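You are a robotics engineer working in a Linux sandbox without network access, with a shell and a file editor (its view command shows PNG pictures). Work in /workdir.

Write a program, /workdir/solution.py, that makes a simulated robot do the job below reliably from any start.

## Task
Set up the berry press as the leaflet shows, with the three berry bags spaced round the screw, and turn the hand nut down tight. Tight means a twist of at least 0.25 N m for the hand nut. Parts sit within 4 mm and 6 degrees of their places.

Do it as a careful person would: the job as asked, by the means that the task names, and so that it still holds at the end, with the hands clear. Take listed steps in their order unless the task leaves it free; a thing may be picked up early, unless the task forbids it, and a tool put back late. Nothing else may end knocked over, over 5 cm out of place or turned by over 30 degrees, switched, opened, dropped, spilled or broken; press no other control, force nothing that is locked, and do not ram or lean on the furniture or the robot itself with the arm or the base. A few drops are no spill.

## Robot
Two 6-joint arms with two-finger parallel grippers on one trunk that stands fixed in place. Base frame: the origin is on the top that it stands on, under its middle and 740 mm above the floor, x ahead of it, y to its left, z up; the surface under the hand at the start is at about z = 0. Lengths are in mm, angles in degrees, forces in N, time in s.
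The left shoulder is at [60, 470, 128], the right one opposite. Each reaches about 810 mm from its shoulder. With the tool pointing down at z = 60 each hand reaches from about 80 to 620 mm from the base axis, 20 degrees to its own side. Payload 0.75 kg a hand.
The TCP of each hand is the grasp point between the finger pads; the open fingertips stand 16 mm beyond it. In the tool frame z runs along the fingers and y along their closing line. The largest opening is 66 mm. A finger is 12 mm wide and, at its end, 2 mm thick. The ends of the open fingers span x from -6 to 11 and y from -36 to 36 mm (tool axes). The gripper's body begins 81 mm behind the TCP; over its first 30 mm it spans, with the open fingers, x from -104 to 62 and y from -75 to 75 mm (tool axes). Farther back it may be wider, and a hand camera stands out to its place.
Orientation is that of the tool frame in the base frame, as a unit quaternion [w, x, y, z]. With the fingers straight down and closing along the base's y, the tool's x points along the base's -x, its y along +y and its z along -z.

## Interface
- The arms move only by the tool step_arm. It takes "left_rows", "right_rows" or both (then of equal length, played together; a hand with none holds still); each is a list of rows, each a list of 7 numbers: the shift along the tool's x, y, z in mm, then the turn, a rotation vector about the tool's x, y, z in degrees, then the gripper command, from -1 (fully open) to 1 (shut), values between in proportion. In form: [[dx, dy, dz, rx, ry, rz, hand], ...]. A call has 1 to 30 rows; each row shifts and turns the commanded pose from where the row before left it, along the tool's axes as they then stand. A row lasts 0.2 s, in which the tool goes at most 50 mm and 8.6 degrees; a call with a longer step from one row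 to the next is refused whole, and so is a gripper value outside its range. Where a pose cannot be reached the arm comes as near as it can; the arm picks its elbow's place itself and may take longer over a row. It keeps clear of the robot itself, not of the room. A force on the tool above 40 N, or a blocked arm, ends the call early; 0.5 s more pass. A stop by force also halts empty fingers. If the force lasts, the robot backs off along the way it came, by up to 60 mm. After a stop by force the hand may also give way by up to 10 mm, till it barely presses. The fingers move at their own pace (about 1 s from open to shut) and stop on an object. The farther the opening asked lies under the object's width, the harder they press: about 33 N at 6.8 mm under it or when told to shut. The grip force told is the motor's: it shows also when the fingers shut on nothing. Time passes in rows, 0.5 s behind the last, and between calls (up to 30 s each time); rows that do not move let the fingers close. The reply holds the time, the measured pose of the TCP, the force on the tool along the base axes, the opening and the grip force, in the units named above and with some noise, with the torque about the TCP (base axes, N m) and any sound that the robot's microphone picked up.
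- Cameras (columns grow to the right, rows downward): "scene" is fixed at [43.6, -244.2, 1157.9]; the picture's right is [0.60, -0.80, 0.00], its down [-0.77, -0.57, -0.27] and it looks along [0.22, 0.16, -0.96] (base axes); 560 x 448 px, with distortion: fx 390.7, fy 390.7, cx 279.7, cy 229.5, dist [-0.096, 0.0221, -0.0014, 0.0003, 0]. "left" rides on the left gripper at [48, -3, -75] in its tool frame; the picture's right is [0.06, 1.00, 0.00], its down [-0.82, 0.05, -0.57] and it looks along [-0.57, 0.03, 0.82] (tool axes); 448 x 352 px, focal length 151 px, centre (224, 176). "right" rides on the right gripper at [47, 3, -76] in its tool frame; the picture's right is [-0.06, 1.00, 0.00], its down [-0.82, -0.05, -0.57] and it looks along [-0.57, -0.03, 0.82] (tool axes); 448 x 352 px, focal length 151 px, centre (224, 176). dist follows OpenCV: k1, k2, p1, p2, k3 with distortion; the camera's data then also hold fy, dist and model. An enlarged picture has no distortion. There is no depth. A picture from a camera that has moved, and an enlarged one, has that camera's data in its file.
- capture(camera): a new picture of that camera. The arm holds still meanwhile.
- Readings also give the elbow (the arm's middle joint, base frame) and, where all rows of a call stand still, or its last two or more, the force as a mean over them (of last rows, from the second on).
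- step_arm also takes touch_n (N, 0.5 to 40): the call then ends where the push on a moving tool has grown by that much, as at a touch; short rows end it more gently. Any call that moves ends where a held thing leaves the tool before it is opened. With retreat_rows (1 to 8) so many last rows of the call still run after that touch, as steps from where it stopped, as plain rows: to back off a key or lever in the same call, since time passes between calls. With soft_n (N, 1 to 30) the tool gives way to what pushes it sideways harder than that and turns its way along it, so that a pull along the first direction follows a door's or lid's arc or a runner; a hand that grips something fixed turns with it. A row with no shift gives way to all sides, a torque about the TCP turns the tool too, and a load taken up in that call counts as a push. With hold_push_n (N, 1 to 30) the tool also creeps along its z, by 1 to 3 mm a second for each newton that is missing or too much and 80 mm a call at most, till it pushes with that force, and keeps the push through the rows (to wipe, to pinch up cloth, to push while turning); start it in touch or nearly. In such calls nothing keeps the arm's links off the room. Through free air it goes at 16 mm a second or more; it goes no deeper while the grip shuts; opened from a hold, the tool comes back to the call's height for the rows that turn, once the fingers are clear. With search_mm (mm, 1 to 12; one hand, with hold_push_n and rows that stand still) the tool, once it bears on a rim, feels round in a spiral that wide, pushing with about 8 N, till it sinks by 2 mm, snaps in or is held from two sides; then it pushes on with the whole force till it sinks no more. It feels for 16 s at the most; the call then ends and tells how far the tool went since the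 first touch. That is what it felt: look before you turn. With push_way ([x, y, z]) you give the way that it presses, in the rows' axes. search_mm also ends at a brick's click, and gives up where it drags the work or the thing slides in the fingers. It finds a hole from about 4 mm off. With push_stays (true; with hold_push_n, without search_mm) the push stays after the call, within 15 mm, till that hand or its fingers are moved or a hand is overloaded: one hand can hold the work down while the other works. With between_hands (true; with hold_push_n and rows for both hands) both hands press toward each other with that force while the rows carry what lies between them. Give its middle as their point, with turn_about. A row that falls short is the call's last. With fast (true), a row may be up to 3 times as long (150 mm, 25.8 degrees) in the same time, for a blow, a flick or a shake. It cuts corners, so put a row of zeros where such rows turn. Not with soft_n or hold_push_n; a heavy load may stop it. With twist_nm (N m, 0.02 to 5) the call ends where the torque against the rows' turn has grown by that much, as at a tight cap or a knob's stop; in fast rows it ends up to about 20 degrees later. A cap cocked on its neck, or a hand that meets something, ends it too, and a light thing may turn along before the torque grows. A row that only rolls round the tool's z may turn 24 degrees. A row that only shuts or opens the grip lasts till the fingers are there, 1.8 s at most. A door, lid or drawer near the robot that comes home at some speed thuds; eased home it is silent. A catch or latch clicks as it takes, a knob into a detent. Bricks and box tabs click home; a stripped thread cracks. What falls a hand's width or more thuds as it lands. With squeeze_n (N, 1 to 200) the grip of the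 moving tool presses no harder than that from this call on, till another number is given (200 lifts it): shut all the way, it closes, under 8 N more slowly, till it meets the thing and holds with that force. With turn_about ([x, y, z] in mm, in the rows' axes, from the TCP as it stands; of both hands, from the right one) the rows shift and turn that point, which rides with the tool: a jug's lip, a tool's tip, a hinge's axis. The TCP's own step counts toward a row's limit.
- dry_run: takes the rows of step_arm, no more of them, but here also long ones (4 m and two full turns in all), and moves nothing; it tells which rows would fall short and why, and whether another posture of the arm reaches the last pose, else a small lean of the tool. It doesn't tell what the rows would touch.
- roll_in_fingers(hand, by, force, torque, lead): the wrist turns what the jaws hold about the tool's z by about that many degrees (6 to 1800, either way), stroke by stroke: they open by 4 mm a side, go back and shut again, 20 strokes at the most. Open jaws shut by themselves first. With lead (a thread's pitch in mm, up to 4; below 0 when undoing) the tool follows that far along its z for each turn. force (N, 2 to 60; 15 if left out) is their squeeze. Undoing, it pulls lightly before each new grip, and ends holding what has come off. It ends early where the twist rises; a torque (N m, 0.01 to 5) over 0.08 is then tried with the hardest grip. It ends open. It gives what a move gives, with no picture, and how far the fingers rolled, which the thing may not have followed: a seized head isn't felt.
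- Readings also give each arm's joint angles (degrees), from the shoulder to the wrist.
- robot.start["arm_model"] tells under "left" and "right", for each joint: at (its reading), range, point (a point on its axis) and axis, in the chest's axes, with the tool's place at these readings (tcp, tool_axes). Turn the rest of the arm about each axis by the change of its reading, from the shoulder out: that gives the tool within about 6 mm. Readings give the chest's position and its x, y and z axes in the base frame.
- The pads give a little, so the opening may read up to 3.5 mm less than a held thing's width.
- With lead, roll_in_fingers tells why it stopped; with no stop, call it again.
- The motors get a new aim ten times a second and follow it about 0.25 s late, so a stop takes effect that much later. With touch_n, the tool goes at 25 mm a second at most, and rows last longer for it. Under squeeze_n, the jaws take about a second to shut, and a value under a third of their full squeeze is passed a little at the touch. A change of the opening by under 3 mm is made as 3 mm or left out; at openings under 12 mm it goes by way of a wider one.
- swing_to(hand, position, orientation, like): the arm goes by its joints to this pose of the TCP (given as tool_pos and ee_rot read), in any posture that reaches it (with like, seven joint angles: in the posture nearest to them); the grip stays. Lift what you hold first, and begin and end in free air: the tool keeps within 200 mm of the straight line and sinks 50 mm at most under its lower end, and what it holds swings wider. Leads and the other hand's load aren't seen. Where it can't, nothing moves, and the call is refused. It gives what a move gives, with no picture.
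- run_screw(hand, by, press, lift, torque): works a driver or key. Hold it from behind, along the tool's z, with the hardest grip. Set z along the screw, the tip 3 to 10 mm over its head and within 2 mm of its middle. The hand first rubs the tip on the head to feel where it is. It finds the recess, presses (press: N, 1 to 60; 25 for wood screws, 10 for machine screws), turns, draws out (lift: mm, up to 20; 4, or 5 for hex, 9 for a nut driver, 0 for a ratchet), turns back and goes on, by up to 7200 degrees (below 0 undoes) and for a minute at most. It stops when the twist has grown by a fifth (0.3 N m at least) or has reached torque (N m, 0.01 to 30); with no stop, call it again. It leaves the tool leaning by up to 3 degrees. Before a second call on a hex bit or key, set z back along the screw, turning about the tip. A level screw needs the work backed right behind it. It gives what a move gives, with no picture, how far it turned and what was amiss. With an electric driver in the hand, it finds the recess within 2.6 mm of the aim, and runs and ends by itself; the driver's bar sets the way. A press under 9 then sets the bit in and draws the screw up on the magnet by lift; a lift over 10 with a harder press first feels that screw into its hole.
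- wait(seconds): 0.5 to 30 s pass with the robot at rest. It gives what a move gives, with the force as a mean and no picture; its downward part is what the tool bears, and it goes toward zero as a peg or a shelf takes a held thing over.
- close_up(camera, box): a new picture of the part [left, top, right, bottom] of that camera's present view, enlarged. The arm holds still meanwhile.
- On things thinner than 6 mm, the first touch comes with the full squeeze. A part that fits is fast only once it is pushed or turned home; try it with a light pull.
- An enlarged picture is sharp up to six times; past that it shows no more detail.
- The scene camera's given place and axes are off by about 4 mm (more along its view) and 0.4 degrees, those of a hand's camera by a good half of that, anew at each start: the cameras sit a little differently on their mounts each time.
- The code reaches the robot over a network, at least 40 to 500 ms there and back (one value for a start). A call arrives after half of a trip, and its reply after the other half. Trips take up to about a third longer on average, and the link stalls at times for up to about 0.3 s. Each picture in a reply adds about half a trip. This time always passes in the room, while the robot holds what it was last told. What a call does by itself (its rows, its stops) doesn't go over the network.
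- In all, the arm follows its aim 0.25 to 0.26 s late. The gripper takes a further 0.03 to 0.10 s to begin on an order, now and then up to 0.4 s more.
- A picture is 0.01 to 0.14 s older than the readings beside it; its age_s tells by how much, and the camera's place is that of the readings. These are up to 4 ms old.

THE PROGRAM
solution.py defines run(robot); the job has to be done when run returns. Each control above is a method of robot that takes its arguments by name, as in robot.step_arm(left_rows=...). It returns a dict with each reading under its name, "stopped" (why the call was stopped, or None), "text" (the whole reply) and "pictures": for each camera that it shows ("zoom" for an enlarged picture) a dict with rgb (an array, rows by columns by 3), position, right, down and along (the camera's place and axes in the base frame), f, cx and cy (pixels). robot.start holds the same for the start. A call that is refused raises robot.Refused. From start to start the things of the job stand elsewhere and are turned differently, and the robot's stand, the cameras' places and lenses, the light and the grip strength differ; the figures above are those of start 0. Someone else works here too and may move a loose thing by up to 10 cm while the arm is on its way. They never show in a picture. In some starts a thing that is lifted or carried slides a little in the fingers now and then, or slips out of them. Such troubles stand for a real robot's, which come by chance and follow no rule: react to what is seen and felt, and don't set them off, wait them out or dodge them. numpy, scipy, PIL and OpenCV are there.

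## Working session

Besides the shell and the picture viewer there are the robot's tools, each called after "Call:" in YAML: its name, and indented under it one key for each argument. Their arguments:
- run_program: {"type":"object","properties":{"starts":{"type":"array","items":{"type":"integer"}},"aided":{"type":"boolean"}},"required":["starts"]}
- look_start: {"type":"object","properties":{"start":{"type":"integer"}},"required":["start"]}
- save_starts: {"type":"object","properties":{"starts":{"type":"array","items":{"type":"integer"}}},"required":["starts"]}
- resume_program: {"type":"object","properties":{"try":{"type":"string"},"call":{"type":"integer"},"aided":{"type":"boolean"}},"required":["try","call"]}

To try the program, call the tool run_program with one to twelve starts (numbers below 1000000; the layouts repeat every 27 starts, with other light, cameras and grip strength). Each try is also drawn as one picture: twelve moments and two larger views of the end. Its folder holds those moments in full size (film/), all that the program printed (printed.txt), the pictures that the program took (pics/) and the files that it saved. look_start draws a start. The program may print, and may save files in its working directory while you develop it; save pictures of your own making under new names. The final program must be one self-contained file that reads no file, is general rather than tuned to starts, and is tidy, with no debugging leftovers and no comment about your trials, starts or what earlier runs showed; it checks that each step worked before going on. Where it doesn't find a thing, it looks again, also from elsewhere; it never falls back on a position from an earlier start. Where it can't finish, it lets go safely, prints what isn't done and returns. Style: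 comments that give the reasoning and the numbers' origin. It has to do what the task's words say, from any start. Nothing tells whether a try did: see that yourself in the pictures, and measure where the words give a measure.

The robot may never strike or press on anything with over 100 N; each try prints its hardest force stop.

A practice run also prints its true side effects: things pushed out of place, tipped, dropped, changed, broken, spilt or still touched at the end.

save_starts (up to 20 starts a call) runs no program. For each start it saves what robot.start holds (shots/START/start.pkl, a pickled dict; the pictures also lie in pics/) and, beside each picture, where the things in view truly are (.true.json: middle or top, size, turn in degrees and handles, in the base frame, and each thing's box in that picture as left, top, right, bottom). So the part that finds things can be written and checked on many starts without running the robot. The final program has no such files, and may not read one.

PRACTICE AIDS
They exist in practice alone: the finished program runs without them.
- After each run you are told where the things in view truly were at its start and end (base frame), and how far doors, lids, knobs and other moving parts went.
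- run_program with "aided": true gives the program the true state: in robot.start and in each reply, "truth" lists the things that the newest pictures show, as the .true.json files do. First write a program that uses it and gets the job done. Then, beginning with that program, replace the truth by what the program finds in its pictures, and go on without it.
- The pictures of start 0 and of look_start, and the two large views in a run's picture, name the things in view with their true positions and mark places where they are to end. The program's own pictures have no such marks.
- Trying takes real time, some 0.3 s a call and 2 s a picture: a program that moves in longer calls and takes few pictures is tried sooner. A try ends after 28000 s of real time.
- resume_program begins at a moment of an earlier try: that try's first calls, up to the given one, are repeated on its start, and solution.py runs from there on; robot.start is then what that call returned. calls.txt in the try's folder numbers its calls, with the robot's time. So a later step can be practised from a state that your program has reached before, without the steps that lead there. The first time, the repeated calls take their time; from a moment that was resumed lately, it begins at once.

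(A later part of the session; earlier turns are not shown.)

```bash
cd /workdir; cat src/a_base.py src/b_shapes.py src/c_vision.py
```

```text
"""Sets up the berry press: drain plate, three bags, ten staves, hoop, ram and hand nut.

Lengths are in mm and angles in degrees; a pose is a 4 x 4 matrix in the base frame.
"""
import itertools

import cv2
import numpy as np
from numpy.linalg import inv, norm
from scipy.optimize import least_squares
from scipy.spatial import ConvexHull
from scipy.spatial.transform import Rotation

DEG = np.pi / 180


class Trouble(Exception):
    """A step did not work out; its text says what was seen or felt."""


# ---------------------------------------------------------------- poses

def at(x=0.0, y=0.0, z=0.0):
    pose = np.eye(4)
    pose[:3, 3] = x, y, z
    return pose


def _turn(i, j, angle):
    pose = np.eye(4)
    pose[i, i] = pose[j, j] = np.cos(angle * DEG)
    pose[j, i] = np.sin(angle * DEG)
    pose[i, j] = -pose[j, i]
    return pose


def rx(angle):
    return _turn(1, 2, angle)


def ry(angle):
    return _turn(2, 0, angle)


def rz(angle):
    return _turn(0, 1, angle)


def from_step(step):
    """The pose that a shift and a rotation vector (six numbers) lead to."""
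    pose = at(*step[:3])
    pose[:3, :3] = cv2.Rodrigues(np.asarray(step[3:], float) * DEG)[0]
    return pose


def to_step(pose):
    return np.r_[pose[:3, 3], Rotation.from_matrix(pose[:3, :3]).as_rotvec() / DEG]


def carry(pose, points):
    return np.asarray(points, float) @ pose[:3, :3].T + pose[:3, 3]


def unit(vectors):
    return vectors / (norm(vectors, axis=-1, keepdims=True) + 1e-12)


def bearing(vector):
    return np.arctan2(vector[1], vector[0]) / DEG


def lean(pose):
    """The angle between a pose's z axis and the vertical."""
    return np.arccos(np.clip(pose[2, 2], -1, 1)) / DEG


def wrap(angle, period=360):
    return (angle + period / 2) % period - period / 2


# ---------------------------------------------------------------- shapes

class Solid:
    """A convex body, given by its corners. It blocks sight lines and paths."""

    def __init__(self, corners, planes=None):
        self.corners = np.asarray(corners, float)
        if planes is None:
            planes = ConvexHull(self.corners).equations
            planes = planes[np.unique(planes.round(4) + 0.0, axis=0, return_index=True)[1]]
        self.planes = planes
        self.middle = (self.corners.min(0) + self.corners.max(0)) / 2
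        self.radius = norm(self.corners - self.middle, axis=1).max()

    def moved(self, pose):
        return Solid(carry(pose, self.corners), self.planes @ inv(pose))

    def distance(self, points):
        """Exact over a face, a little short near an edge, negative inside."""
        return (points @ self.planes[:, :3].T + self.planes[:, 3]).max(-1)

    def hides(self, points, eye, swell):
        """Which sight lines pass through the body when it is swollen by so many mm."""
        start = points @ self.planes[:, :3].T + self.planes[:, 3] - swell
        slope = (eye - points) @ self.planes[:, :3].T
        cut = -start / np.where(abs(slope) < 1e-9, 1e-9, slope)
        enter = np.where(slope <= -1e-9, cut, 0).max(1).clip(min=0)
        return enter < np.where(slope > -1e-9, cut, 1).min(1).clip(max=1)


def box(xs, ys, zs):
    return np.array(list(itertools.product(xs, ys, zs)), float)


def ring(radius, z, count):
    angles = np.arange(count) * 2 * np.pi / count
    return np.c_[radius * np.cos(angles), radius * np.sin(angles), np.full(count, float(z))]


class Shape:
    """A part as convex solids, with points along the edges that a camera can see."""

    def __init__(self, step=5.0):
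        self.step = step
        self.solids = []
        self.edges = np.zeros((0, 6))       # point and direction
        self.flanks = np.zeros((0, 4))      # radius, z and normal of turned surfaces
        self.tints = np.zeros((0, 5))       # point, colour and how much that colour counts there

    @property
    def middle(self):
        corners = np.vstack([solid.corners for solid in self.solids])
        return (corners.min(0) + corners.max(0)) / 2

    @property
    def radius(self):
        return norm(np.vstack([solid.corners for solid in self.solids]) - self.middle, axis=1).max()

    def tint(self, points, colour, weight):
        self.tints = np.vstack([self.tints, [[*point, colour, weight / len(points)] for point in points]])
        return self

    def line(self, a, b):
        a, b = np.asarray(a, float), np.asarray(b, float)
        count = int(np.clip(round(norm(b - a) / self.step), 1, 14))
        points = a + (b - a) * ((np.arange(count) + 0.5) / count)[:, None]
        self.edges = np.vstack([self.edges, np.c_[points, np.tile(unit(b - a), (count, 1))]])
        return self

    def loop(self, corners):
        for a, b in zip(corners, np.roll(corners, -1, axis=0)):
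            self.line(a, b)
        return self

    def circle(self, radius, z):
        points = ring(radius, z, int(np.clip(2 * np.pi * radius / self.step, 16, 48)))
        self.edges = np.vstack([self.edges, np.c_[points, np.cross([0, 0, 1 / radius], points)]])
        return self

    def block(self, corners, edges=True):
        solid = Solid(corners)
        self.solids.append(solid)
        on_face = abs(solid.corners @ solid.planes[:, :3].T + solid.planes[:, 3]) < 1e-3
        for i, j in itertools.combinations(range(len(corners) if edges else 0), 2):
            if (on_face[i] & on_face[j]).sum() >= 2:
                self.line(solid.corners[i], solid.corners[j])
        return self

    def turned(self, profile, outline=True):
        """A convex body of revolution about z, from (radius, z) pairs going up."""
        self.block(np.vstack([ring(r * 1.005, z, 20) for r, z in profile]), edges=False)
        for a, b in zip(np.array(profile[:-1], float), np.array(profile[1:], float)):
            count = int(norm(b - a) / self.step) if outline else 0
            normal = unit(np.array([b[1] - a[1], a[0] - b[0]]))
            for k in range(count):
                self.flanks = np.vstack([self.flanks, np.r_[a + (b - a) * (k + 0.5) / count, normal]])
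        return self

    def outline(self, eye):
        """The edges, and the points where sight lines from eye graze turned surfaces."""
        r, z, out, up = self.flanks.T
        cosine = (r - up * (eye[2] - z) / out) / (norm(eye[:2]) + 1e-9)
        parts = [self.edges]
        for side in (-1, 1):
            angle = bearing(eye) * DEG + side * np.arccos(cosine.clip(-1, 1))
            points = np.c_[r * np.cos(angle), r * np.sin(angle), z]
            normals = np.c_[out * np.cos(angle), out * np.sin(angle), up]
            parts.append(np.c_[points, unit(np.cross(normals, points - eye))][abs(cosine) < 1])
        return np.vstack(parts)


# The parts' sizes were measured in enlarged pictures from calibrated hand cameras.
# Each part's origin is in the middle of its foot; the pan's x points along its spout.
PAN_TOP, SOCKET_FLOOR, SOCKET_RADIUS, SCREW_TOP = 46.1, 30.0, 67.13, 170.0
PLATE_TOP, BAG_TOP, STAVE_SHOULDER, STAVE_TOP, RAM_TOP = 2.5, 50.0, 90.0, 108.0, 56.0
PINK, GREY = 3, 4       # the colours' layers in a survey


def pan_shape():
    shape = Shape(6).turned([(104, 0), (104, 42)], outline=False).turned([(82, 30), (82, PAN_TOP)], outline=False)
    shape.turned([(7.6, PAN_TOP), (7.6, SCREW_TOP)]).block(box((100, 124), (-11, 11), (20, 42)), edges=False)
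    shape.circle(104, 42).circle(98.9, 42).circle(82.05, PAN_TOP).circle(6.1, SCREW_TOP)
    for k in range(10):
        shape.loop(carry(rz(36 * k), box((59.9, 74.36), (-16.75, 16.75), (PAN_TOP,))[[0, 1, 3, 2]]))
    return shape


def plate_shape():
    shape = Shape(4).turned([(57, 0), (57, PLATE_TOP)]).turned([(12.5, PLATE_TOP), (12.5, 19.5)])
    shape.circle(57, PLATE_TOP).circle(12.5, PLATE_TOP).circle(12.5, 19.5).circle(8.65, 19.5)
    return shape.tint(ring(40, PLATE_TOP, 12), GREY, 0.3).tint(ring(68, 0, 12), GREY, -0.3)


def bag_shape():
    shape = Shape(3).turned([(14.5, 0), (18.5, 3), (21.2, 8), (21.8, 25), (20.6, 42), (17.5, 47), (12.6, BAG_TOP)])
    for z in (15, 33):
        shape.tint(ring(16, z, 10), PINK, 1).tint(ring(38, z, 12), PINK, -0.5)
    return shape.circle(12.6, BAG_TOP - 0.5)


def stave_shape():
    """x runs through the thickness. The foot has a chamfer of 2 mm, the tenon a taper."""
    shape = Shape(4).block(box((-7, 7), (-16.5, 16.5), (2, STAVE_SHOULDER)))
    return shape.block(np.vstack([box((-3, 3), (-11, 11), (STAVE_SHOULDER, 102)), box((-1.2, 1.2), (-7, 7), (STAVE_TOP,))]))


def hoop_shape():
    """x runs through the lugs. The inner rims have a chamfer."""
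    shape = Shape(4).circle(76.2, 16).circle(72.9, 16).circle(76.2, 0).circle(72, 1)
    wall = np.vstack([carry(rz(side * 9), box((72.5, 76.7), (0,), (0, 16))) for side in (-1, 1)])
    for k in range(20):
        shape.block(carry(rz(18 * k), wall), edges=False)
    return shape.block(box((76, 97.8), (-3, 3), (0, 16))).block(box((-97.8, -76), (-3, 3), (0, 16)))


def ram_shape():
    shape = Shape(4).turned([(56.2, 0), (56.2, 16)]).turned([(19, 16), (19, RAM_TOP)])
    return shape.circle(56.2, 0).circle(56.2, 16).circle(19, 16).circle(19, RAM_TOP).circle(8.9, RAM_TOP)


def nut_shape():
    shape = Shape(3).turned([(16, 0), (16, 23.8)]).circle(16, 0).circle(16, 23.8).circle(8.2, 23.8)
    for k in range(4):
        shape.block(carry(rz(90 * k), box((15, 28.4), (-5.4, 5.4), (9.3, 22.5))))
    return shape


def rack_shape():
    shape = Shape(8).block(box((-54, 54), (-100, 100), (0, 23.8)))
    for x, y in itertools.product((-26, 26), range(-76, 77, 38)):
        shape.loop(box((x - 17.4, x + 17.4), (y - 7.9, y + 7.9), (23.8,))[[0, 1, 3, 2]])
    return shape


def leaflet_shape():
    """An A3 sheet that leans back by 30 degrees on a stand; the origin is under its front edge."""
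    shape = Shape(8).block(np.vstack([box((0, 190), (-210, 210), (0,)), box((148,), (-210, 210), (257,))]), edges=False)
    shape.line((0, -210, 0), (0, 210, 0)).line((0, -210, 0), (74, -210, 128)).line((0, 210, 0), (74, 210, 128))
    across = np.linspace(-200, 200, 12)
    return shape.tint(box((9,), across, (15,)), GREY, 1).tint(box((-12,), across, (0,)), GREY, -1) \
                .tint(box((9, 19), (-200, 200), (15,)), GREY, 0.5).tint(box((9, 19), (-222, 222), (15,)), GREY, -0.5)


SHAPES = {'pan': pan_shape(), 'plate': plate_shape(), 'bag': bag_shape(), 'stave': stave_shape(), 'hoop': hoop_shape(),
          'ram': ram_shape(), 'nut': nut_shape(), 'rack': rack_shape(), 'leaflet': leaflet_shape()}


class Thing:
    """A part or an obstacle at a known place."""

    def __init__(self, kind, pose):
        self.kind, self.shape = kind, SHAPES[kind]
        self.seat, self.passing = None, False
        self.put(pose)

    def put(self, pose):
        self.pose, self.middle = pose, carry(pose, self.shape.middle)
        self.solids = [solid.moved(pose) for solid in self.shape.solids]


# The gripper in the tool frame, measured in pictures from the other hand. A row of FINGER
# is a cross-section: z, lowest and highest x, inner and outer face beyond half the opening.
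FINGER = np.array([[16, -3.5, 9.5, 0, 2.5], [0, -9.5, 12.5, 1.5, 9], [-20, -16, 16, 4, 17],
                   [-45, -25, 26, 7, 26], [-81, -29, 30, 9, 29]])
GRIPPER_BODY = np.array(
    [[0, y, -98, 25] for y in range(-60, 61, 20)]                           # the fingers' rail
    + [[-24, 0, -98, 20], [51, 0, -86, 16], [36, 0, -108, 20]]              # its middle, the camera
    + [[-88, 0, -122, 38], [-106, 0, -112, 20], [-52, 0, -122, 28]]         # the bracket
    + [[0, 0, z, 40] for z in (-135, -170, -200)], float)                   # motor and wrist


def finger_points(gap, side, levels, across):
    low, high, inner, outer = (np.interp(-levels, -FINGER[:, 0], FINGER[:, k]) for k in range(1, 5))
    return np.vstack([np.c_[low + (high - low) * share, side * (gap / 2 + face), levels]
                      for share in np.linspace(0, 1, across) for face in (inner, outer)])


def finger_solids(gap):
    return [Solid(finger_points(gap, side, FINGER[:, 0], 2)) for side in (-1, 1)]


def gripper_balls(gap):
    """The gripper as balls (x, y, z, radius); the slim fingers as points on their faces."""
    levels = np.array([16, 11, 5, -2, -10, -19, -29, -40, -52, -66, -80.0])
    points = np.vstack([finger_points(gap, side, levels, 4) for side in (-1, 1)])
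    return np.vstack([np.c_[points, np.zeros(len(points))], GRIPPER_BODY])


# ---------------------------------------------------------------- seeing

def camera_pose(picture):
    pose = at(*picture['position'])
    left, _, right = np.linalg.svd(np.c_[picture['right'], picture['down'], picture['along']])
    pose[:3, :3] = left @ right
    return pose


def zoom_box(picture, pixel, half_width):
    """The box of the picture's own proportions round a pixel, within the sharp sixfold zoom."""
    size = np.array(picture['rgb'].shape[1::-1])
    half = np.clip(half_width / size[0], 1 / 12, 1 / 2) * size
    pixel = np.clip(pixel, half, size - half)
    return [int(round(value)) for value in (*(pixel - half), *(pixel + half))]


def edge_field(image, width):
    """Edge directions as (cos, sin) of twice their normal's angle, so that either contrast counts
    alike and an edge of a few grey levels nearly as much as a strong one. It is spread by `width`
    pixels, and what is the same all round (the wood's grain) is taken off."""
    gx, gy = (cv2.Sobel(image, -1, *order) / 8 for order in ((1, 0), (0, 1)))
    field = np.dstack([(gx * gx - gy * gy).sum(2), 2 * (gx * gy).sum(2)])
    field /= (gx * gx + gy * gy).sum(2)[..., None] + 3.0 ** 2
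    return cv2.GaussianBlur(field, (0, 0), width) - cv2.blur(field, (int(width * 12) | 1,) * 2)


class View:
    """An undistorted picture, its camera's pose, and the fingers that stand in it."""

    def __init__(self, picture, pose, fingers=()):
        self.rgb, self.f, self.pose, self.fingers = picture['rgb'], picture['f'], pose, fingers
        self.centre = np.array([picture['cx'], picture['cy']]) - 0.5    # in array indices
        self.size = np.array(self.rgb.shape[1::-1])

    def smooth(self):
        return cv2.GaussianBlur(self.rgb.astype(np.float32), (0, 0), 0.8)

    def local(self, points):
        return (points - self.pose[:3, 3]) @ self.pose[:3, :3]

    def project(self, points):
        local = self.local(points)
        return local[..., :2] / local[..., 2:].clip(min=1) * self.f + self.centre

    def ray(self, pixel):
        return self.pose[:3, :3] @ np.r_[(pixel - self.centre) / self.f, 1]

    def shows(self, points, own=(), others=()):
        """Which points are in the picture and not hidden. A part's own solids are shrunk, so that
        its surface counts as seen; others are swollen, so that their edges aren't taken for its."""
        pixels, eye = self.project(points), self.pose[:3, 3]
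        seen = (pixels > 3).all(1) & (pixels < self.size - 4).all(1) & (self.local(points)[:, 2] > 15)
        for solids, swell in ((self.fingers, 1.5), (own, -0.5), (others, 0.8)):
            for solid in solids if seen.any() else ():
                rays, middle = unit(points[seen] - eye), solid.middle - eye
                if len(rays) and middle @ middle - (rays @ middle).max() ** 2 < (solid.radius + 2) ** 2:
                    seen[seen] = ~solid.hides(points[seen], eye, swell)
        return seen

    def outline(self, shape, pose, others=()):
        """A part's visible edge points, their pixels, and the edges' normals in the picture."""
        edges = shape.outline(carry(inv(pose), self.pose[:3, 3]))
        points, along = carry(pose, edges[:, :3]), edges[:, 3:] @ pose[:3, :3].T
        seen = self.shows(points, [solid.moved(pose) for solid in shape.solids], others)
        seen &= norm(np.cross(along, unit(points - self.pose[:3, 3])), axis=1) > 0.25   # not end on
        pixels = self.project(points[seen])
        along = unit(self.project(points[seen] + 0.01 * along[seen]) - pixels)
        return points[seen], pixels, along[:, ::-1] * [1, -1]


def nearest_edges(image, pixels, normals, reach):
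    """How far along each normal the likeliest edge lies, and its step in grey levels per pixel."""
    steps = np.arange(-np.ceil(reach) - 1, np.ceil(reach) + 1.1, 0.5)
    sideways = (normals[:, ::-1] * [1, -1])[:, None, None] * np.arange(-2, 3)[:, None]
    grid = (pixels[:, None, None] + normals[:, None, None] * steps[:, None, None] + sideways).astype(np.float32)
    profile = cv2.remap(image, grid.reshape(len(pixels), -1, 2), None, cv2.INTER_CUBIC, borderMode=cv2.BORDER_REPLICATE)
    profile = profile.reshape(len(pixels), len(steps), 5, 3).mean(2)
    slope = norm(profile[:, 2:] - profile[:, :-2], axis=2)
    before, here, after, steps = slope[:, :-2], slope[:, 1:-1], slope[:, 2:], steps[2:-2]
    merit = (here >= after) * (here > before) * np.sqrt(here) * np.exp(-(steps / reach) ** 2)
    best = np.arange(len(pixels)), merit.argmax(1)
    fraction = (before - after)[best] / np.minimum((before - 2 * here + after)[best], -1e-9)
    return steps[best[1]] + 0.25 * fraction.clip(-1, 1), here[best] * (merit[best] > 0)


FAINT = 2.4     # grey levels per pixel: about what the table's grain and the cameras' noise give


def fit(shape, pose, views, spread, reaches=(4, 2.5, 1.5, 1), others=(), frame=None):
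    """Moves a part till its edges lie on those in the pictures.

    `spread` tells how far it may be off in each of the six freedoms, along the axes of `frame`
    (the base's axes at the part, if left out); `reaches` how many mm to search in each round.
    Returns the pose, the share of visible edge points that were met, and their number."""
    frame = at(*pose[:3, 3]) if frame is None else frame
    rest, step, stiffness = inv(frame) @ pose, np.zeros(6), 1 / np.array(spread, float) ** 2
    views = [(view, view.smooth()) for view in views if len(view.outline(shape, pose, others)[0]) > 5]
    met = np.zeros(0)
    for reach in reaches:
        marks = []
        for view, image in views:
            points, pixels, normals = view.outline(shape, pose, others)
            if len(points):
                scale = view.f / np.median(view.local(points)[:, 2])       # pixels per mm
                span = max(reach * scale, 2.0)
                offset, slope = nearest_edges(image, pixels, normals, span)
                marks.append((view, carry(inv(pose), points), pixels + normals * offset[:, None], normals,
                              slope / (slope + 3 * FAINT) * (slope > FAINT), span, scale))
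        for _ in range(4):
            matrix, vector, met = np.diag(stiffness), step * stiffness, np.zeros(0)
            for view, points, targets, normals, trust, span, scale in marks:
                points = carry(pose, points)
                local = view.local(points)
                miss = ((view.project(points) - targets) * normals).sum(1)
                pull = np.c_[normals, -(normals * local[:, :2]).sum(1) / local[:, 2]] * view.f / local[:, 2:]
                pull = pull @ view.pose[:3, :3].T @ frame[:3, :3]
                slopes = np.c_[pull, np.cross(carry(inv(frame), points) - step[:3], pull) * DEG]
                weight = trust / (1 + (3.5 * miss / span) ** 2) ** 2
                matrix = matrix + slopes.T @ (slopes * weight[:, None])
                vector = vector + slopes.T @ (weight * miss)
                met = np.r_[met, (abs(miss) < max(1.0, 0.5 * scale)) & (trust > 0)]
            step = step - np.linalg.solve(matrix, vector)
            pose = frame @ from_step(step) @ rest
    return pose, met.sum() / (len(met) + 5), len(met)


def slide(shape, poses, view, reach, others=()):
    """Swings each of several guesses about the camera, by up to `reach` mm, to where its outline
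    matches the picture best. Returns them with the best match first."""
    eye, found = view.pose[:3, 3], []
    span = int(reach * view.f / max(view.local(poses[0][:3, 3])[2], 60)) + 1
    field = np.pad(edge_field(view.smooth(), max(1.5, span / 40)), ((span, span), (span, span), (0, 0)))
    for pose in poses:
        _, pixels, normals = view.outline(shape, pose, others)
        if len(pixels):
            match = np.zeros((2 * span + 1,) * 2, np.float32)
            for (u, v), (a, b) in zip(pixels.round().astype(int), normals):
                match += field[v:v + 2 * span + 1, u:u + 2 * span + 1] @ np.float32([a * a - b * b, 2 * a * b])
            shift = np.array(np.unravel_index(match.argmax(), match.shape))[::-1] - span
            swing = np.cross(unit(view.ray(pixels.mean(0))), unit(view.ray(pixels.mean(0) + shift))) / DEG
            found.append((match.max() / (len(pixels) + 10), at(*eye) @ from_step(np.r_[0, 0, 0, swing]) @ at(*-eye) @ pose))
    return [pose for _, pose in sorted(found, key=lambda pair: -pair[0])]


def redness(rgb):
    """Near 1 on the red enamel, near 0 on wood: wood has green well above blue and near its red."""
    red, green, blue = np.moveaxis(rgb.astype(np.float32) + 4, -1, 0)
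    return np.clip((np.log(red / green) - 1.0 * np.log(green / blue).clip(min=0) - 0.3) / 0.3, 0, 1)


def pinkness(rgb):
    """Near 1 on the bags: they have far more red than green, but about as much blue."""
    red, green, blue = np.moveaxis(np.log(rgb + 4.0), -1, 0)
    return (np.clip((0.2 - green + blue) / 0.15, 0, 1) * np.clip((red - green - 0.12) / 0.1, 0, 1)
            * np.clip((0.95 - red + blue) / 0.2, 0, 1))


def greyness(rgb):
    """Near 1 on bright steel and paper, under a warm or a cold light."""
    red, green, blue = np.moveaxis(np.log(rgb + 4.0), -1, 0)
    return (np.clip((0.6 - abs(red - blue)) / 0.2, 0, 1) * np.clip((0.25 - red + green) / 0.1, 0, 1)
            * np.clip((green - 4.1) / 0.3, 0, 1))


def match(kind, guess, views, spread, others, frame):
    """Fits a part from a guess that is within a few mm. Returns how sure that is, and the pose."""
    shape = SHAPES[kind]
    pose, share, count = fit(shape, guess, views, spread, (5, 3, 2, 1.2, 0.8), others, frame)
    if kind == 'bag':       # too lumpy for its outline to be met closely
        points, colours = carry(pose, np.vstack([ring(17, z, 12) for z in (10, 25, 40)])), np.zeros((0, 3))
        for view in views:
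            u, v = view.project(points[view.shows(points, others=others)]).round().astype(int).T
            colours = np.vstack([colours, view.rgb[v, u]])
        share = pinkness(colours).sum() / (len(colours) + 2)
    return share * min(1, count / 20), pose


def locate(thing, view, others, reach=14):
    """Where a thing at rest is, if within `reach` of where it was taken to be, and how sure that is."""
    eye, spread = view.pose[:3, 3], [4, 4, 2.5] + ([0.4, 0.4, 5] if lean(thing.pose) < 5 else [3, 3, 5])
    guesses = [thing.pose]
    for swung in slide(thing.shape, guesses, view, reach, others):
        ray = carry(swung, thing.shape.middle) - eye
        guesses.append(at(*eye + ray * (thing.middle[2] - eye[2]) / ray[2] - thing.middle) @ thing.pose)
    return max((match(thing.kind, guess, [view], spread, others, at(*carry(guess, thing.shape.middle))) for guess in guesses),
               key=lambda pair: pair[0])
```

```bash
cd /workdir; cat src/d_arm.py src/e_world.py
```

```text
# ---------------------------------------------------------------- the arms

# The links and ranges are those of robot.start["arm_model"], without its fixed third joint.
SHOULDER = {'left': at(60, 470, 128), 'right': at(60, -470, 128)}
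OTHER = {'left': 'right', 'right': 'left'}
ELBOW, FOREARM, HAND = (59.55, 0, 300), 300, 199.7
# Kept well inside the ranges, and off the stretched elbow and the straight wrist.
LOWEST = np.array([-130, -95, 24, -160, 14, -167])
HIGHEST = np.array([130, 63, 165, 160, 119, 167])
PARKED = np.array([0, -50, 112, 0, 95, 0.0])     # folded up over its own base
OPEN = 66.0
SHAKE = np.array([0.4, 0, -1.0, 0.5, 0.9, 0.5])     # just breaks each joint loose; elbow and wrist cancel


def links(shoulder, q):
    """The poses of elbow, wrist and tool."""
    elbow = shoulder @ rz(q[0]) @ ry(q[1]) @ at(*ELBOW) @ ry(q[2])
    wrist = elbow @ at(z=FOREARM) @ rz(q[3]) @ ry(q[4])
    return elbow, wrist, wrist @ rz(q[5]) @ at(z=HAND)


def forward(shoulder, q):
    return links(shoulder, q)[2]


def inverse(shoulder, pose):
    """The joint angles for a tool pose, with the elbow up. Out of reach, the elbow is stretched."""
    pose = inv(shoulder) @ pose
    wrist = pose[:3, 3] - HAND * pose[:3, 2]
    upper, kink = norm(ELBOW), np.arctan2(ELBOW[0], ELBOW[2])
    bend = np.arccos(np.clip((wrist @ wrist - upper ** 2 - FOREARM ** 2) / (2 * upper * FOREARM), -1, 1))
    pitch = np.arctan2(norm(wrist[:2]), wrist[2]) - np.arctan2(FOREARM * np.sin(bend), upper + FOREARM * np.cos(bend))
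    q = bearing(wrist), (pitch - kink) / DEG, (bend + kink) / DEG
    rest = (rz(q[0]) @ ry(q[1] + q[2]))[:3, :3].T @ pose[:3, :3]
    return np.array([*q, bearing(rest[:2, 2]), lean(rest), bearing([-rest[2, 0], rest[2, 1]])])


def allowed(q):
    """Within the ranges, with the wrist not so near the shoulder's axis that it would whirl round."""
    reach = (ry(q[1]) @ at(*ELBOW) @ ry(q[2]))[0] @ [0, 0, FOREARM, 1]
    return bool((q > LOWEST).all() and (q < HIGHEST).all() and reach > 70)


def straight(shoulder, start, goal, step=12):
    """Joint angles along a straight move of the tool from one pose to another."""
    move = to_step(inv(start) @ goal)
    count = int(max(norm(move[:3]) / step, norm(move[3:]) / 4)) + 1
    return [inverse(shoulder, start @ from_step(move * k / count)) for k in range(count + 1)]


def slack(q):
    """How far a joint's aim must lead it to keep it going down (first row) or up in angle, as
    measured in free air. Shoulder and elbow lift the arm's weight when their angle goes down."""
    shoulder = 1.5 + 1.4 * (ry(q[1]) @ at(*ELBOW))[0, 3] / 300
    return np.array([[-0.12, -max(shoulder, 0.6), -0.7, -0.12, -0.25, -0.12], [0.12, -0.15, 0.0, 0.12, 0.25, 0.12]])


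class Arm:
    """One arm with its camera. Joint angles are the true ones: readings plus calibrated offsets."""

    def __init__(self, robot, side):
        self.robot, self.side, self.reply = robot, side, robot.start
        self.wide = robot.start['pictures'][side]
        self.shoulder, self.offset = SHOULDER[side], np.zeros(6)
        self.told_mount = inv(self.told_pose()) @ camera_pose(self.wide)
        self.mount = self.told_mount
        self.opening = OPEN
        self.aim_at(self.told_pose())

    def aim_at(self, pose):
        """Notes the commanded pose, and the joint readings that the motors aim at with it."""
        self.commanded, self.aim = pose, inverse(SHOULDER[self.side], pose)

    def told_pose(self):
        w, x, y, z = self.reply[self.side + '_ee_rot']
        pose = at(*self.reply[self.side + '_tool_pos'])
        pose[:3, :3] = Rotation.from_quat([x, y, z, w]).as_matrix()
        return pose

    @property
    def q(self):
        return inverse(SHOULDER[self.side], self.told_pose()) + self.offset

    @property
    def pose(self):
        return forward(self.shoulder, self.q)

    @property
    def gap(self):
        return self.reply[self.side + '_finger_gap']

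    @property
    def twist(self):
        return self.reply[self.side + '_wrist_torque'][2]

    def look(self, point, radius):
        """An enlarged picture round a point. The joints creep, so the picture's own pose is used."""
        local = carry(inv(self.pose @ self.mount), point)
        scale = self.wide['f'] / max(local[2], 20)
        return self.look_box(zoom_box(self.wide, local[:2] * scale + [self.wide['cx'], self.wide['cy']], 1.27 * radius * scale))

    def look_at(self, thing, margin):
        """An enlarged picture of as much of a thing as the camera can see, and so many mm round it."""
        view = View(self.wide, None)
        view.reading, view.gap = self.q - self.offset, self.gap
        points, pixels, _ = self.place_view(view).outline(thing.shape, thing.pose)
        if not len(points):
            raise Trouble(f'the {thing.kind} is out of sight')
        margins = margin * view.f / view.local(points)[:, 2:]
        low, high = (pixels - margins).min(0), (pixels + margins).max(0)
        return self.look_box(zoom_box(self.wide, (low + high) / 2, ((high - low) / view.size).max() * view.size[0] / 2))

    def look_box(self, corners):
        picture = self.robot.close_up(camera=self.side, box=corners)['pictures']['zoom']
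        view = View(picture, None)
        view.reading, view.gap = inverse(SHOULDER[self.side], camera_pose(picture) @ inv(self.told_mount)), self.gap
        return self.place_view(view)

    def place_view(self, view):
        view.tool = forward(self.shoulder, view.reading + self.offset)
        view.pose = view.tool @ self.mount
        view.fingers = [solid.moved(view.tool) for solid in finger_solids(view.gap)]
        return view

    def synchronise(self):
        """Rows count from the commanded pose, which no reading tells; swing_to sets it outright."""
        pose = self.told_pose()
        x, y, z, w = Rotation.from_matrix(pose[:3, :3]).as_quat()
        self.reply = self.robot.swing_to(hand=self.side, position=pose[:3, 3].tolist(), orientation=[w, x, y, z],
                                         like=list(self.reply[self.side + '_joint angles']))
        self.aim_at(pose)

    def send(self, aims, **options):
        """Plays joint aims, one row each, or more where a row would be too long. The robot takes rows
        to 0.1 mm and 0.01 degrees, so they are rounded here and the next row makes up for it."""
        rows, reached = [], [self.commanded]
        for start, goal in zip([self.aim] + aims, aims):
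            for count in itertools.count(1):
                poses = [forward(SHOULDER[self.side], start + (goal - start) * k / count) for k in range(count + 1)]
                steps = [to_step(inv(a) @ b) for a, b in zip(poses, poses[1:])]
                if all(norm(step[:3]) < 49 and norm(step[3:]) < 8.5 for step in steps):
                    break
            for pose in poses[1:]:
                step = [round(float(value), digits) for value, digits in zip(to_step(inv(reached[-1]) @ pose), (1, 1, 1, 2, 2, 2))]
                rows.append(step + [1 - 2 * self.opening / OPEN])
                reached.append(reached[-1] @ from_step(step))
        for first in range(0, len(rows), 30):
            self.reply = self.robot.step_arm(**{self.side + '_rows': rows[first:first + 30]}, **options)
            if self.reply['stopped']:
                self.aim_at(self.told_pose())       # a stop sets the commanded pose to the measured one
                raise Trouble(f"the {self.side} arm was stopped: {self.reply['stopped']}")
        self.commanded, self.aim = reached[-1], aims[-1]

    def follow(self, path, pace=1.0, **options):
        """Goes through a list of joint angles, starting and ending gently, with the aims leading
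        each joint by its slack. Pace 1 is 200 mm or 37 degrees a second."""
        path = np.array([self.q, *path])
        dense = [path[0]]
        for a, b in zip(path, path[1:]):
            count = int(abs(b - a).max() / 4) + 1
            dense += [a + (b - a) * (k + 1) / count for k in range(count)]
        dense, poses = np.array(dense), [forward(self.shoulder, q) for q in dense]
        steps = np.array([to_step(inv(a) @ b) for a, b in zip(poses, poses[1:])])
        rows = np.max([norm(steps[:, :3], axis=1) / 40, norm(steps[:, 3:], axis=1) / 7.4, abs(np.diff(dense, axis=0)).max(1) / 9], 0)
        way = np.r_[0, np.cumsum(rows / pace + 1e-9)]
        count = int(np.ceil(way[-1] + min(1.5, way[-1])))
        speed = np.minimum(np.minimum(np.arange(count), np.arange(count)[::-1]) * 0.35 + 0.4, 1)
        stops = np.cumsum(speed) / speed.sum() * way[-1]
        lead, last, aims = self.aim + self.offset - path[0], path[0], []
        for q in np.transpose([np.interp(stops, way, angles) for angles in dense.T]):
            down, up = slack(q)
            moves = abs(q - last) > 0.12
            lead = np.where(moves, np.where(q > last, up, down), lead)
            last = np.where(moves, q, last)
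            aims.append(q + lead - self.offset)
        self.send(aims, **options)

    def line(self, *goals, pace=1.0):
        """Takes the tool through these poses in straight moves."""
        self.follow([q for a, b in zip((self.pose, *goals), goals) for q in straight(self.shoulder, a, b)[1:]], pace)

    def miss(self, goal, point):
        """How far a point that rides with the tool is from where the goal would have it."""
        return carry(self.pose, point) - carry(goal, point)

    def come_down(self, goal, point, tolerance):
        """The joints stick and slip by a millimetre or two, so small corrections only make them hunt.
        Instead the last stretch down is repeated, with the aim shifted against the miss."""
        shift = np.zeros(3)
        self.line(goal, pace=0.4)
        for _ in range(5):
            miss = self.miss(goal, point)
            log('    miss', miss)  #DBG
            if norm(miss[:2]) < tolerance and abs(miss[2]) < 2.5:
                break
            shift -= 0.6 * miss.clip(-5, 5)
            self.line(at(*shift + [0, 0, 12]) @ goal, at(*shift) @ goal, pace=0.25)

    def dip(self, goal, point, depth):
        """Takes a point down through the place where the goal has it, to within a millimetre. A dying
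        shake settles the other joints till the shoulder's arc leads there; then the shoulder alone moves."""
        mouth, shift = carry(goal, point), np.zeros(3)
        down = np.array([0, 1, 0, 0, 0, 0]) / norm((mouth - self.shoulder[:3, 3])[:2]) / DEG      # by 1 mm
        self.follow([inverse(self.shoulder, goal) - 11 * down], 0.25)
        for count in range(8):
            q = inverse(self.shoulder, at(*shift) @ goal)
            centre = q + slack(q).mean(0) - self.offset
            centre[1] = self.q[1] + slack(q)[:, 1].mean() - self.offset[1] if count == 0 else self.aim[1]
            self.send([centre + SHAKE * share for share in (1, -0.85, 0.7, -0.55, 0.4, -0.25, 0.1, 0)])
            height = self.miss(goal, point)[2]
            ahead = (carry(forward(self.shoulder, self.q + height * down), point) - mouth)[:2]
            log('    miss', np.r_[ahead, height])  #DBG
            if norm(ahead) < 0.6 + 0.07 * count:
                break
            shift[:2] -= ahead / (count + 2)
        centre[1] = self.q[1] + slack(q)[1, 1] - self.offset[1]
        self.send([centre + down * way for way in np.linspace(0, height + depth, 5)])

    def set_opening(self, opening, squeeze=None):
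        self.opening = opening
        self.send([self.aim], **({} if squeeze is None else {'squeeze_n': squeeze}))


# ---------------------------------------------------------------- keeping clear

def octagon(width, top):
    return carry(rz(22.5), np.vstack([ring(width / 2 / np.cos(22.5 * DEG), z, 8) for z in (0, top)]))


# The camera post between the arms, and each arm's base plate, column, shoulder and wiring box.
POST = [Solid(octagon(110, 110)), Solid(np.vstack([box((-45, 30), (-30, 30), (100,)), box((-150, 30), (-30, 30), (900,))]))]
BASES = [Solid(corners + [*shoulder[:2, 3], 0]) for shoulder in SHOULDER.values()
         for corners in (octagon(203, 7), octagon(134, 82), octagon(116, 150), box((-200, -60), (-65, 65), (0, 70)))]


def walls(things=()):
    """The room's walls may begin just behind the table, and 140 mm beyond its sides."""
    sides = [max([640] + [sign * thing.middle[1] + 160 for thing in things]) for sign in (-1, 1)]
    return [Solid(box(xs, ys, (0, 900))) for xs, ys in (((755, 900), (-900, 900)), ((-300, 900), (-sides[0], -1000)),
                                                       ((-300, 900), (sides[1], 1000)))]


def parked_arm(side):
    x, y = SHOULDER[side][:2, 3]
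    return Solid(box((x - 250, x + 170), (y - 90, y + 90), (240, 560)))


class Space:
    """The room that one arm has, with its fingers at some opening and perhaps a load (points in
    the tool frame) between them."""

    def __init__(self, arm, solids, gap=OPEN, load=()):
        self.shoulder, self.solids = arm.shoulder, list(solids) + POST + BASES + [parked_arm(OTHER[arm.side])]
        self.balls = np.vstack([gripper_balls(gap), np.c_[np.reshape(load, (-1, 3)), np.zeros(len(load))]])
        self.middles = np.array([solid.middle for solid in self.solids])
        self.radii = np.array([solid.radius for solid in self.solids])

    def clearance(self, q, enough=40.0):
        """The least distance from the table and the solids, up to `enough`."""
        elbow, wrist, tool = links(self.shoulder, q)
        forearm = elbow[:3, 3] + (wrist - elbow)[:3, 3] * np.linspace(0, 1, 7)[:, None]
        points = np.vstack([carry(tool, self.balls[:, :3]), forearm])
        radii = np.r_[self.balls[:, 3], np.full(7, 42.0)]
        least = min(enough, (points[:, 2] - radii).min())
        apart = np.sqrt(((points ** 2).sum(1)[:, None] - 2 * points @ self.middles.T + (self.middles ** 2).sum(1)).clip(min=0))
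        apart -= radii[:, None] + self.radii
        for k in np.flatnonzero(apart.min(0) < least):
            near = apart[:, k] < least
            if near.any():
                least = min(least, np.maximum(self.solids[k].distance(points[near]) - radii[near], apart[near, k]).min())
        return least

    def free(self, q, margin):
        return allowed(q) and self.clearance(q, margin) >= margin

    def route(self, start, goal, margin=28.0):
        """Joint angles that lead from start to goal: directly, by way of a lifted arm, or along two
        random trees that grow till they meet. Near either end, the room that there is there will do."""
        ends = [(forward(self.shoulder, q)[:3, 3], min(margin, self.clearance(q) - 3)) for q in (start, goal)]
        chance, sweep = np.random.default_rng(0), np.array([1, 1, 1, 0.5, 0.5, 0.25])

        def passable(a, b):
            count = int(abs((b - a) * sweep).max() / 1.5) + 1
            for q in a + (b - a) * chance.permutation(np.arange(1, count + 1) / count)[:, None]:
                place = forward(self.shoulder, q)[:3, 3]
                need = min(margin, *(room + 0.25 * norm(place - end) for end, room in ends))
                if self.clearance(q, need) < need or not (allowed(q) or abs(q - start).max() < 8):
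                    return False
            return True

        def lifted(q, by):
            return np.r_[q[0], max(q[1] - by, min(q[1], -45)), q[2:]]

        detours = [[]] + [[lifted((start + goal) / 2, by)] for by in (8, 16)]
        detours += [[lifted(start, a), lifted(goal, b)] for a, b in sorted(itertools.product((0, 8, 18, 35), repeat=2), key=sum)[1:]]
        for detour in detours:
            path = [start, *detour, goal]
            if all(passable(a, b) for a, b in zip(path, path[1:])):
                return path[1:]
        trees = [[start]], [[goal]]     # each node is kept as the whole way to it
        for k in range(1500):
            own, other = trees[k % 2], trees[1 - k % 2]
            target = chance.uniform(np.minimum(start, goal) - 50, np.maximum(start, goal) + 50)
            way = min(own, key=lambda way: norm((way[-1] - target) * sweep))
            node = way[-1] + (target - way[-1]) * min(1, chance.uniform(4, 30) / norm((target - way[-1]) * sweep))
            if passable(way[-1], node):
                own.append(way + [node])
                back = min(other, key=lambda way: norm((way[-1] - node) * sweep))
                if passable(node, back[-1]):
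                    path = (own[-1] + back[::-1])[::1 - 2 * (k % 2)]
                    for i in range(len(path)):      # cut the corners that can be cut
                        while i + 2 < len(path) and passable(path[i], path[i + 2]):
                            del path[i + 1]
                    return path[1:]
        raise Trouble('no free way for the arm')
```

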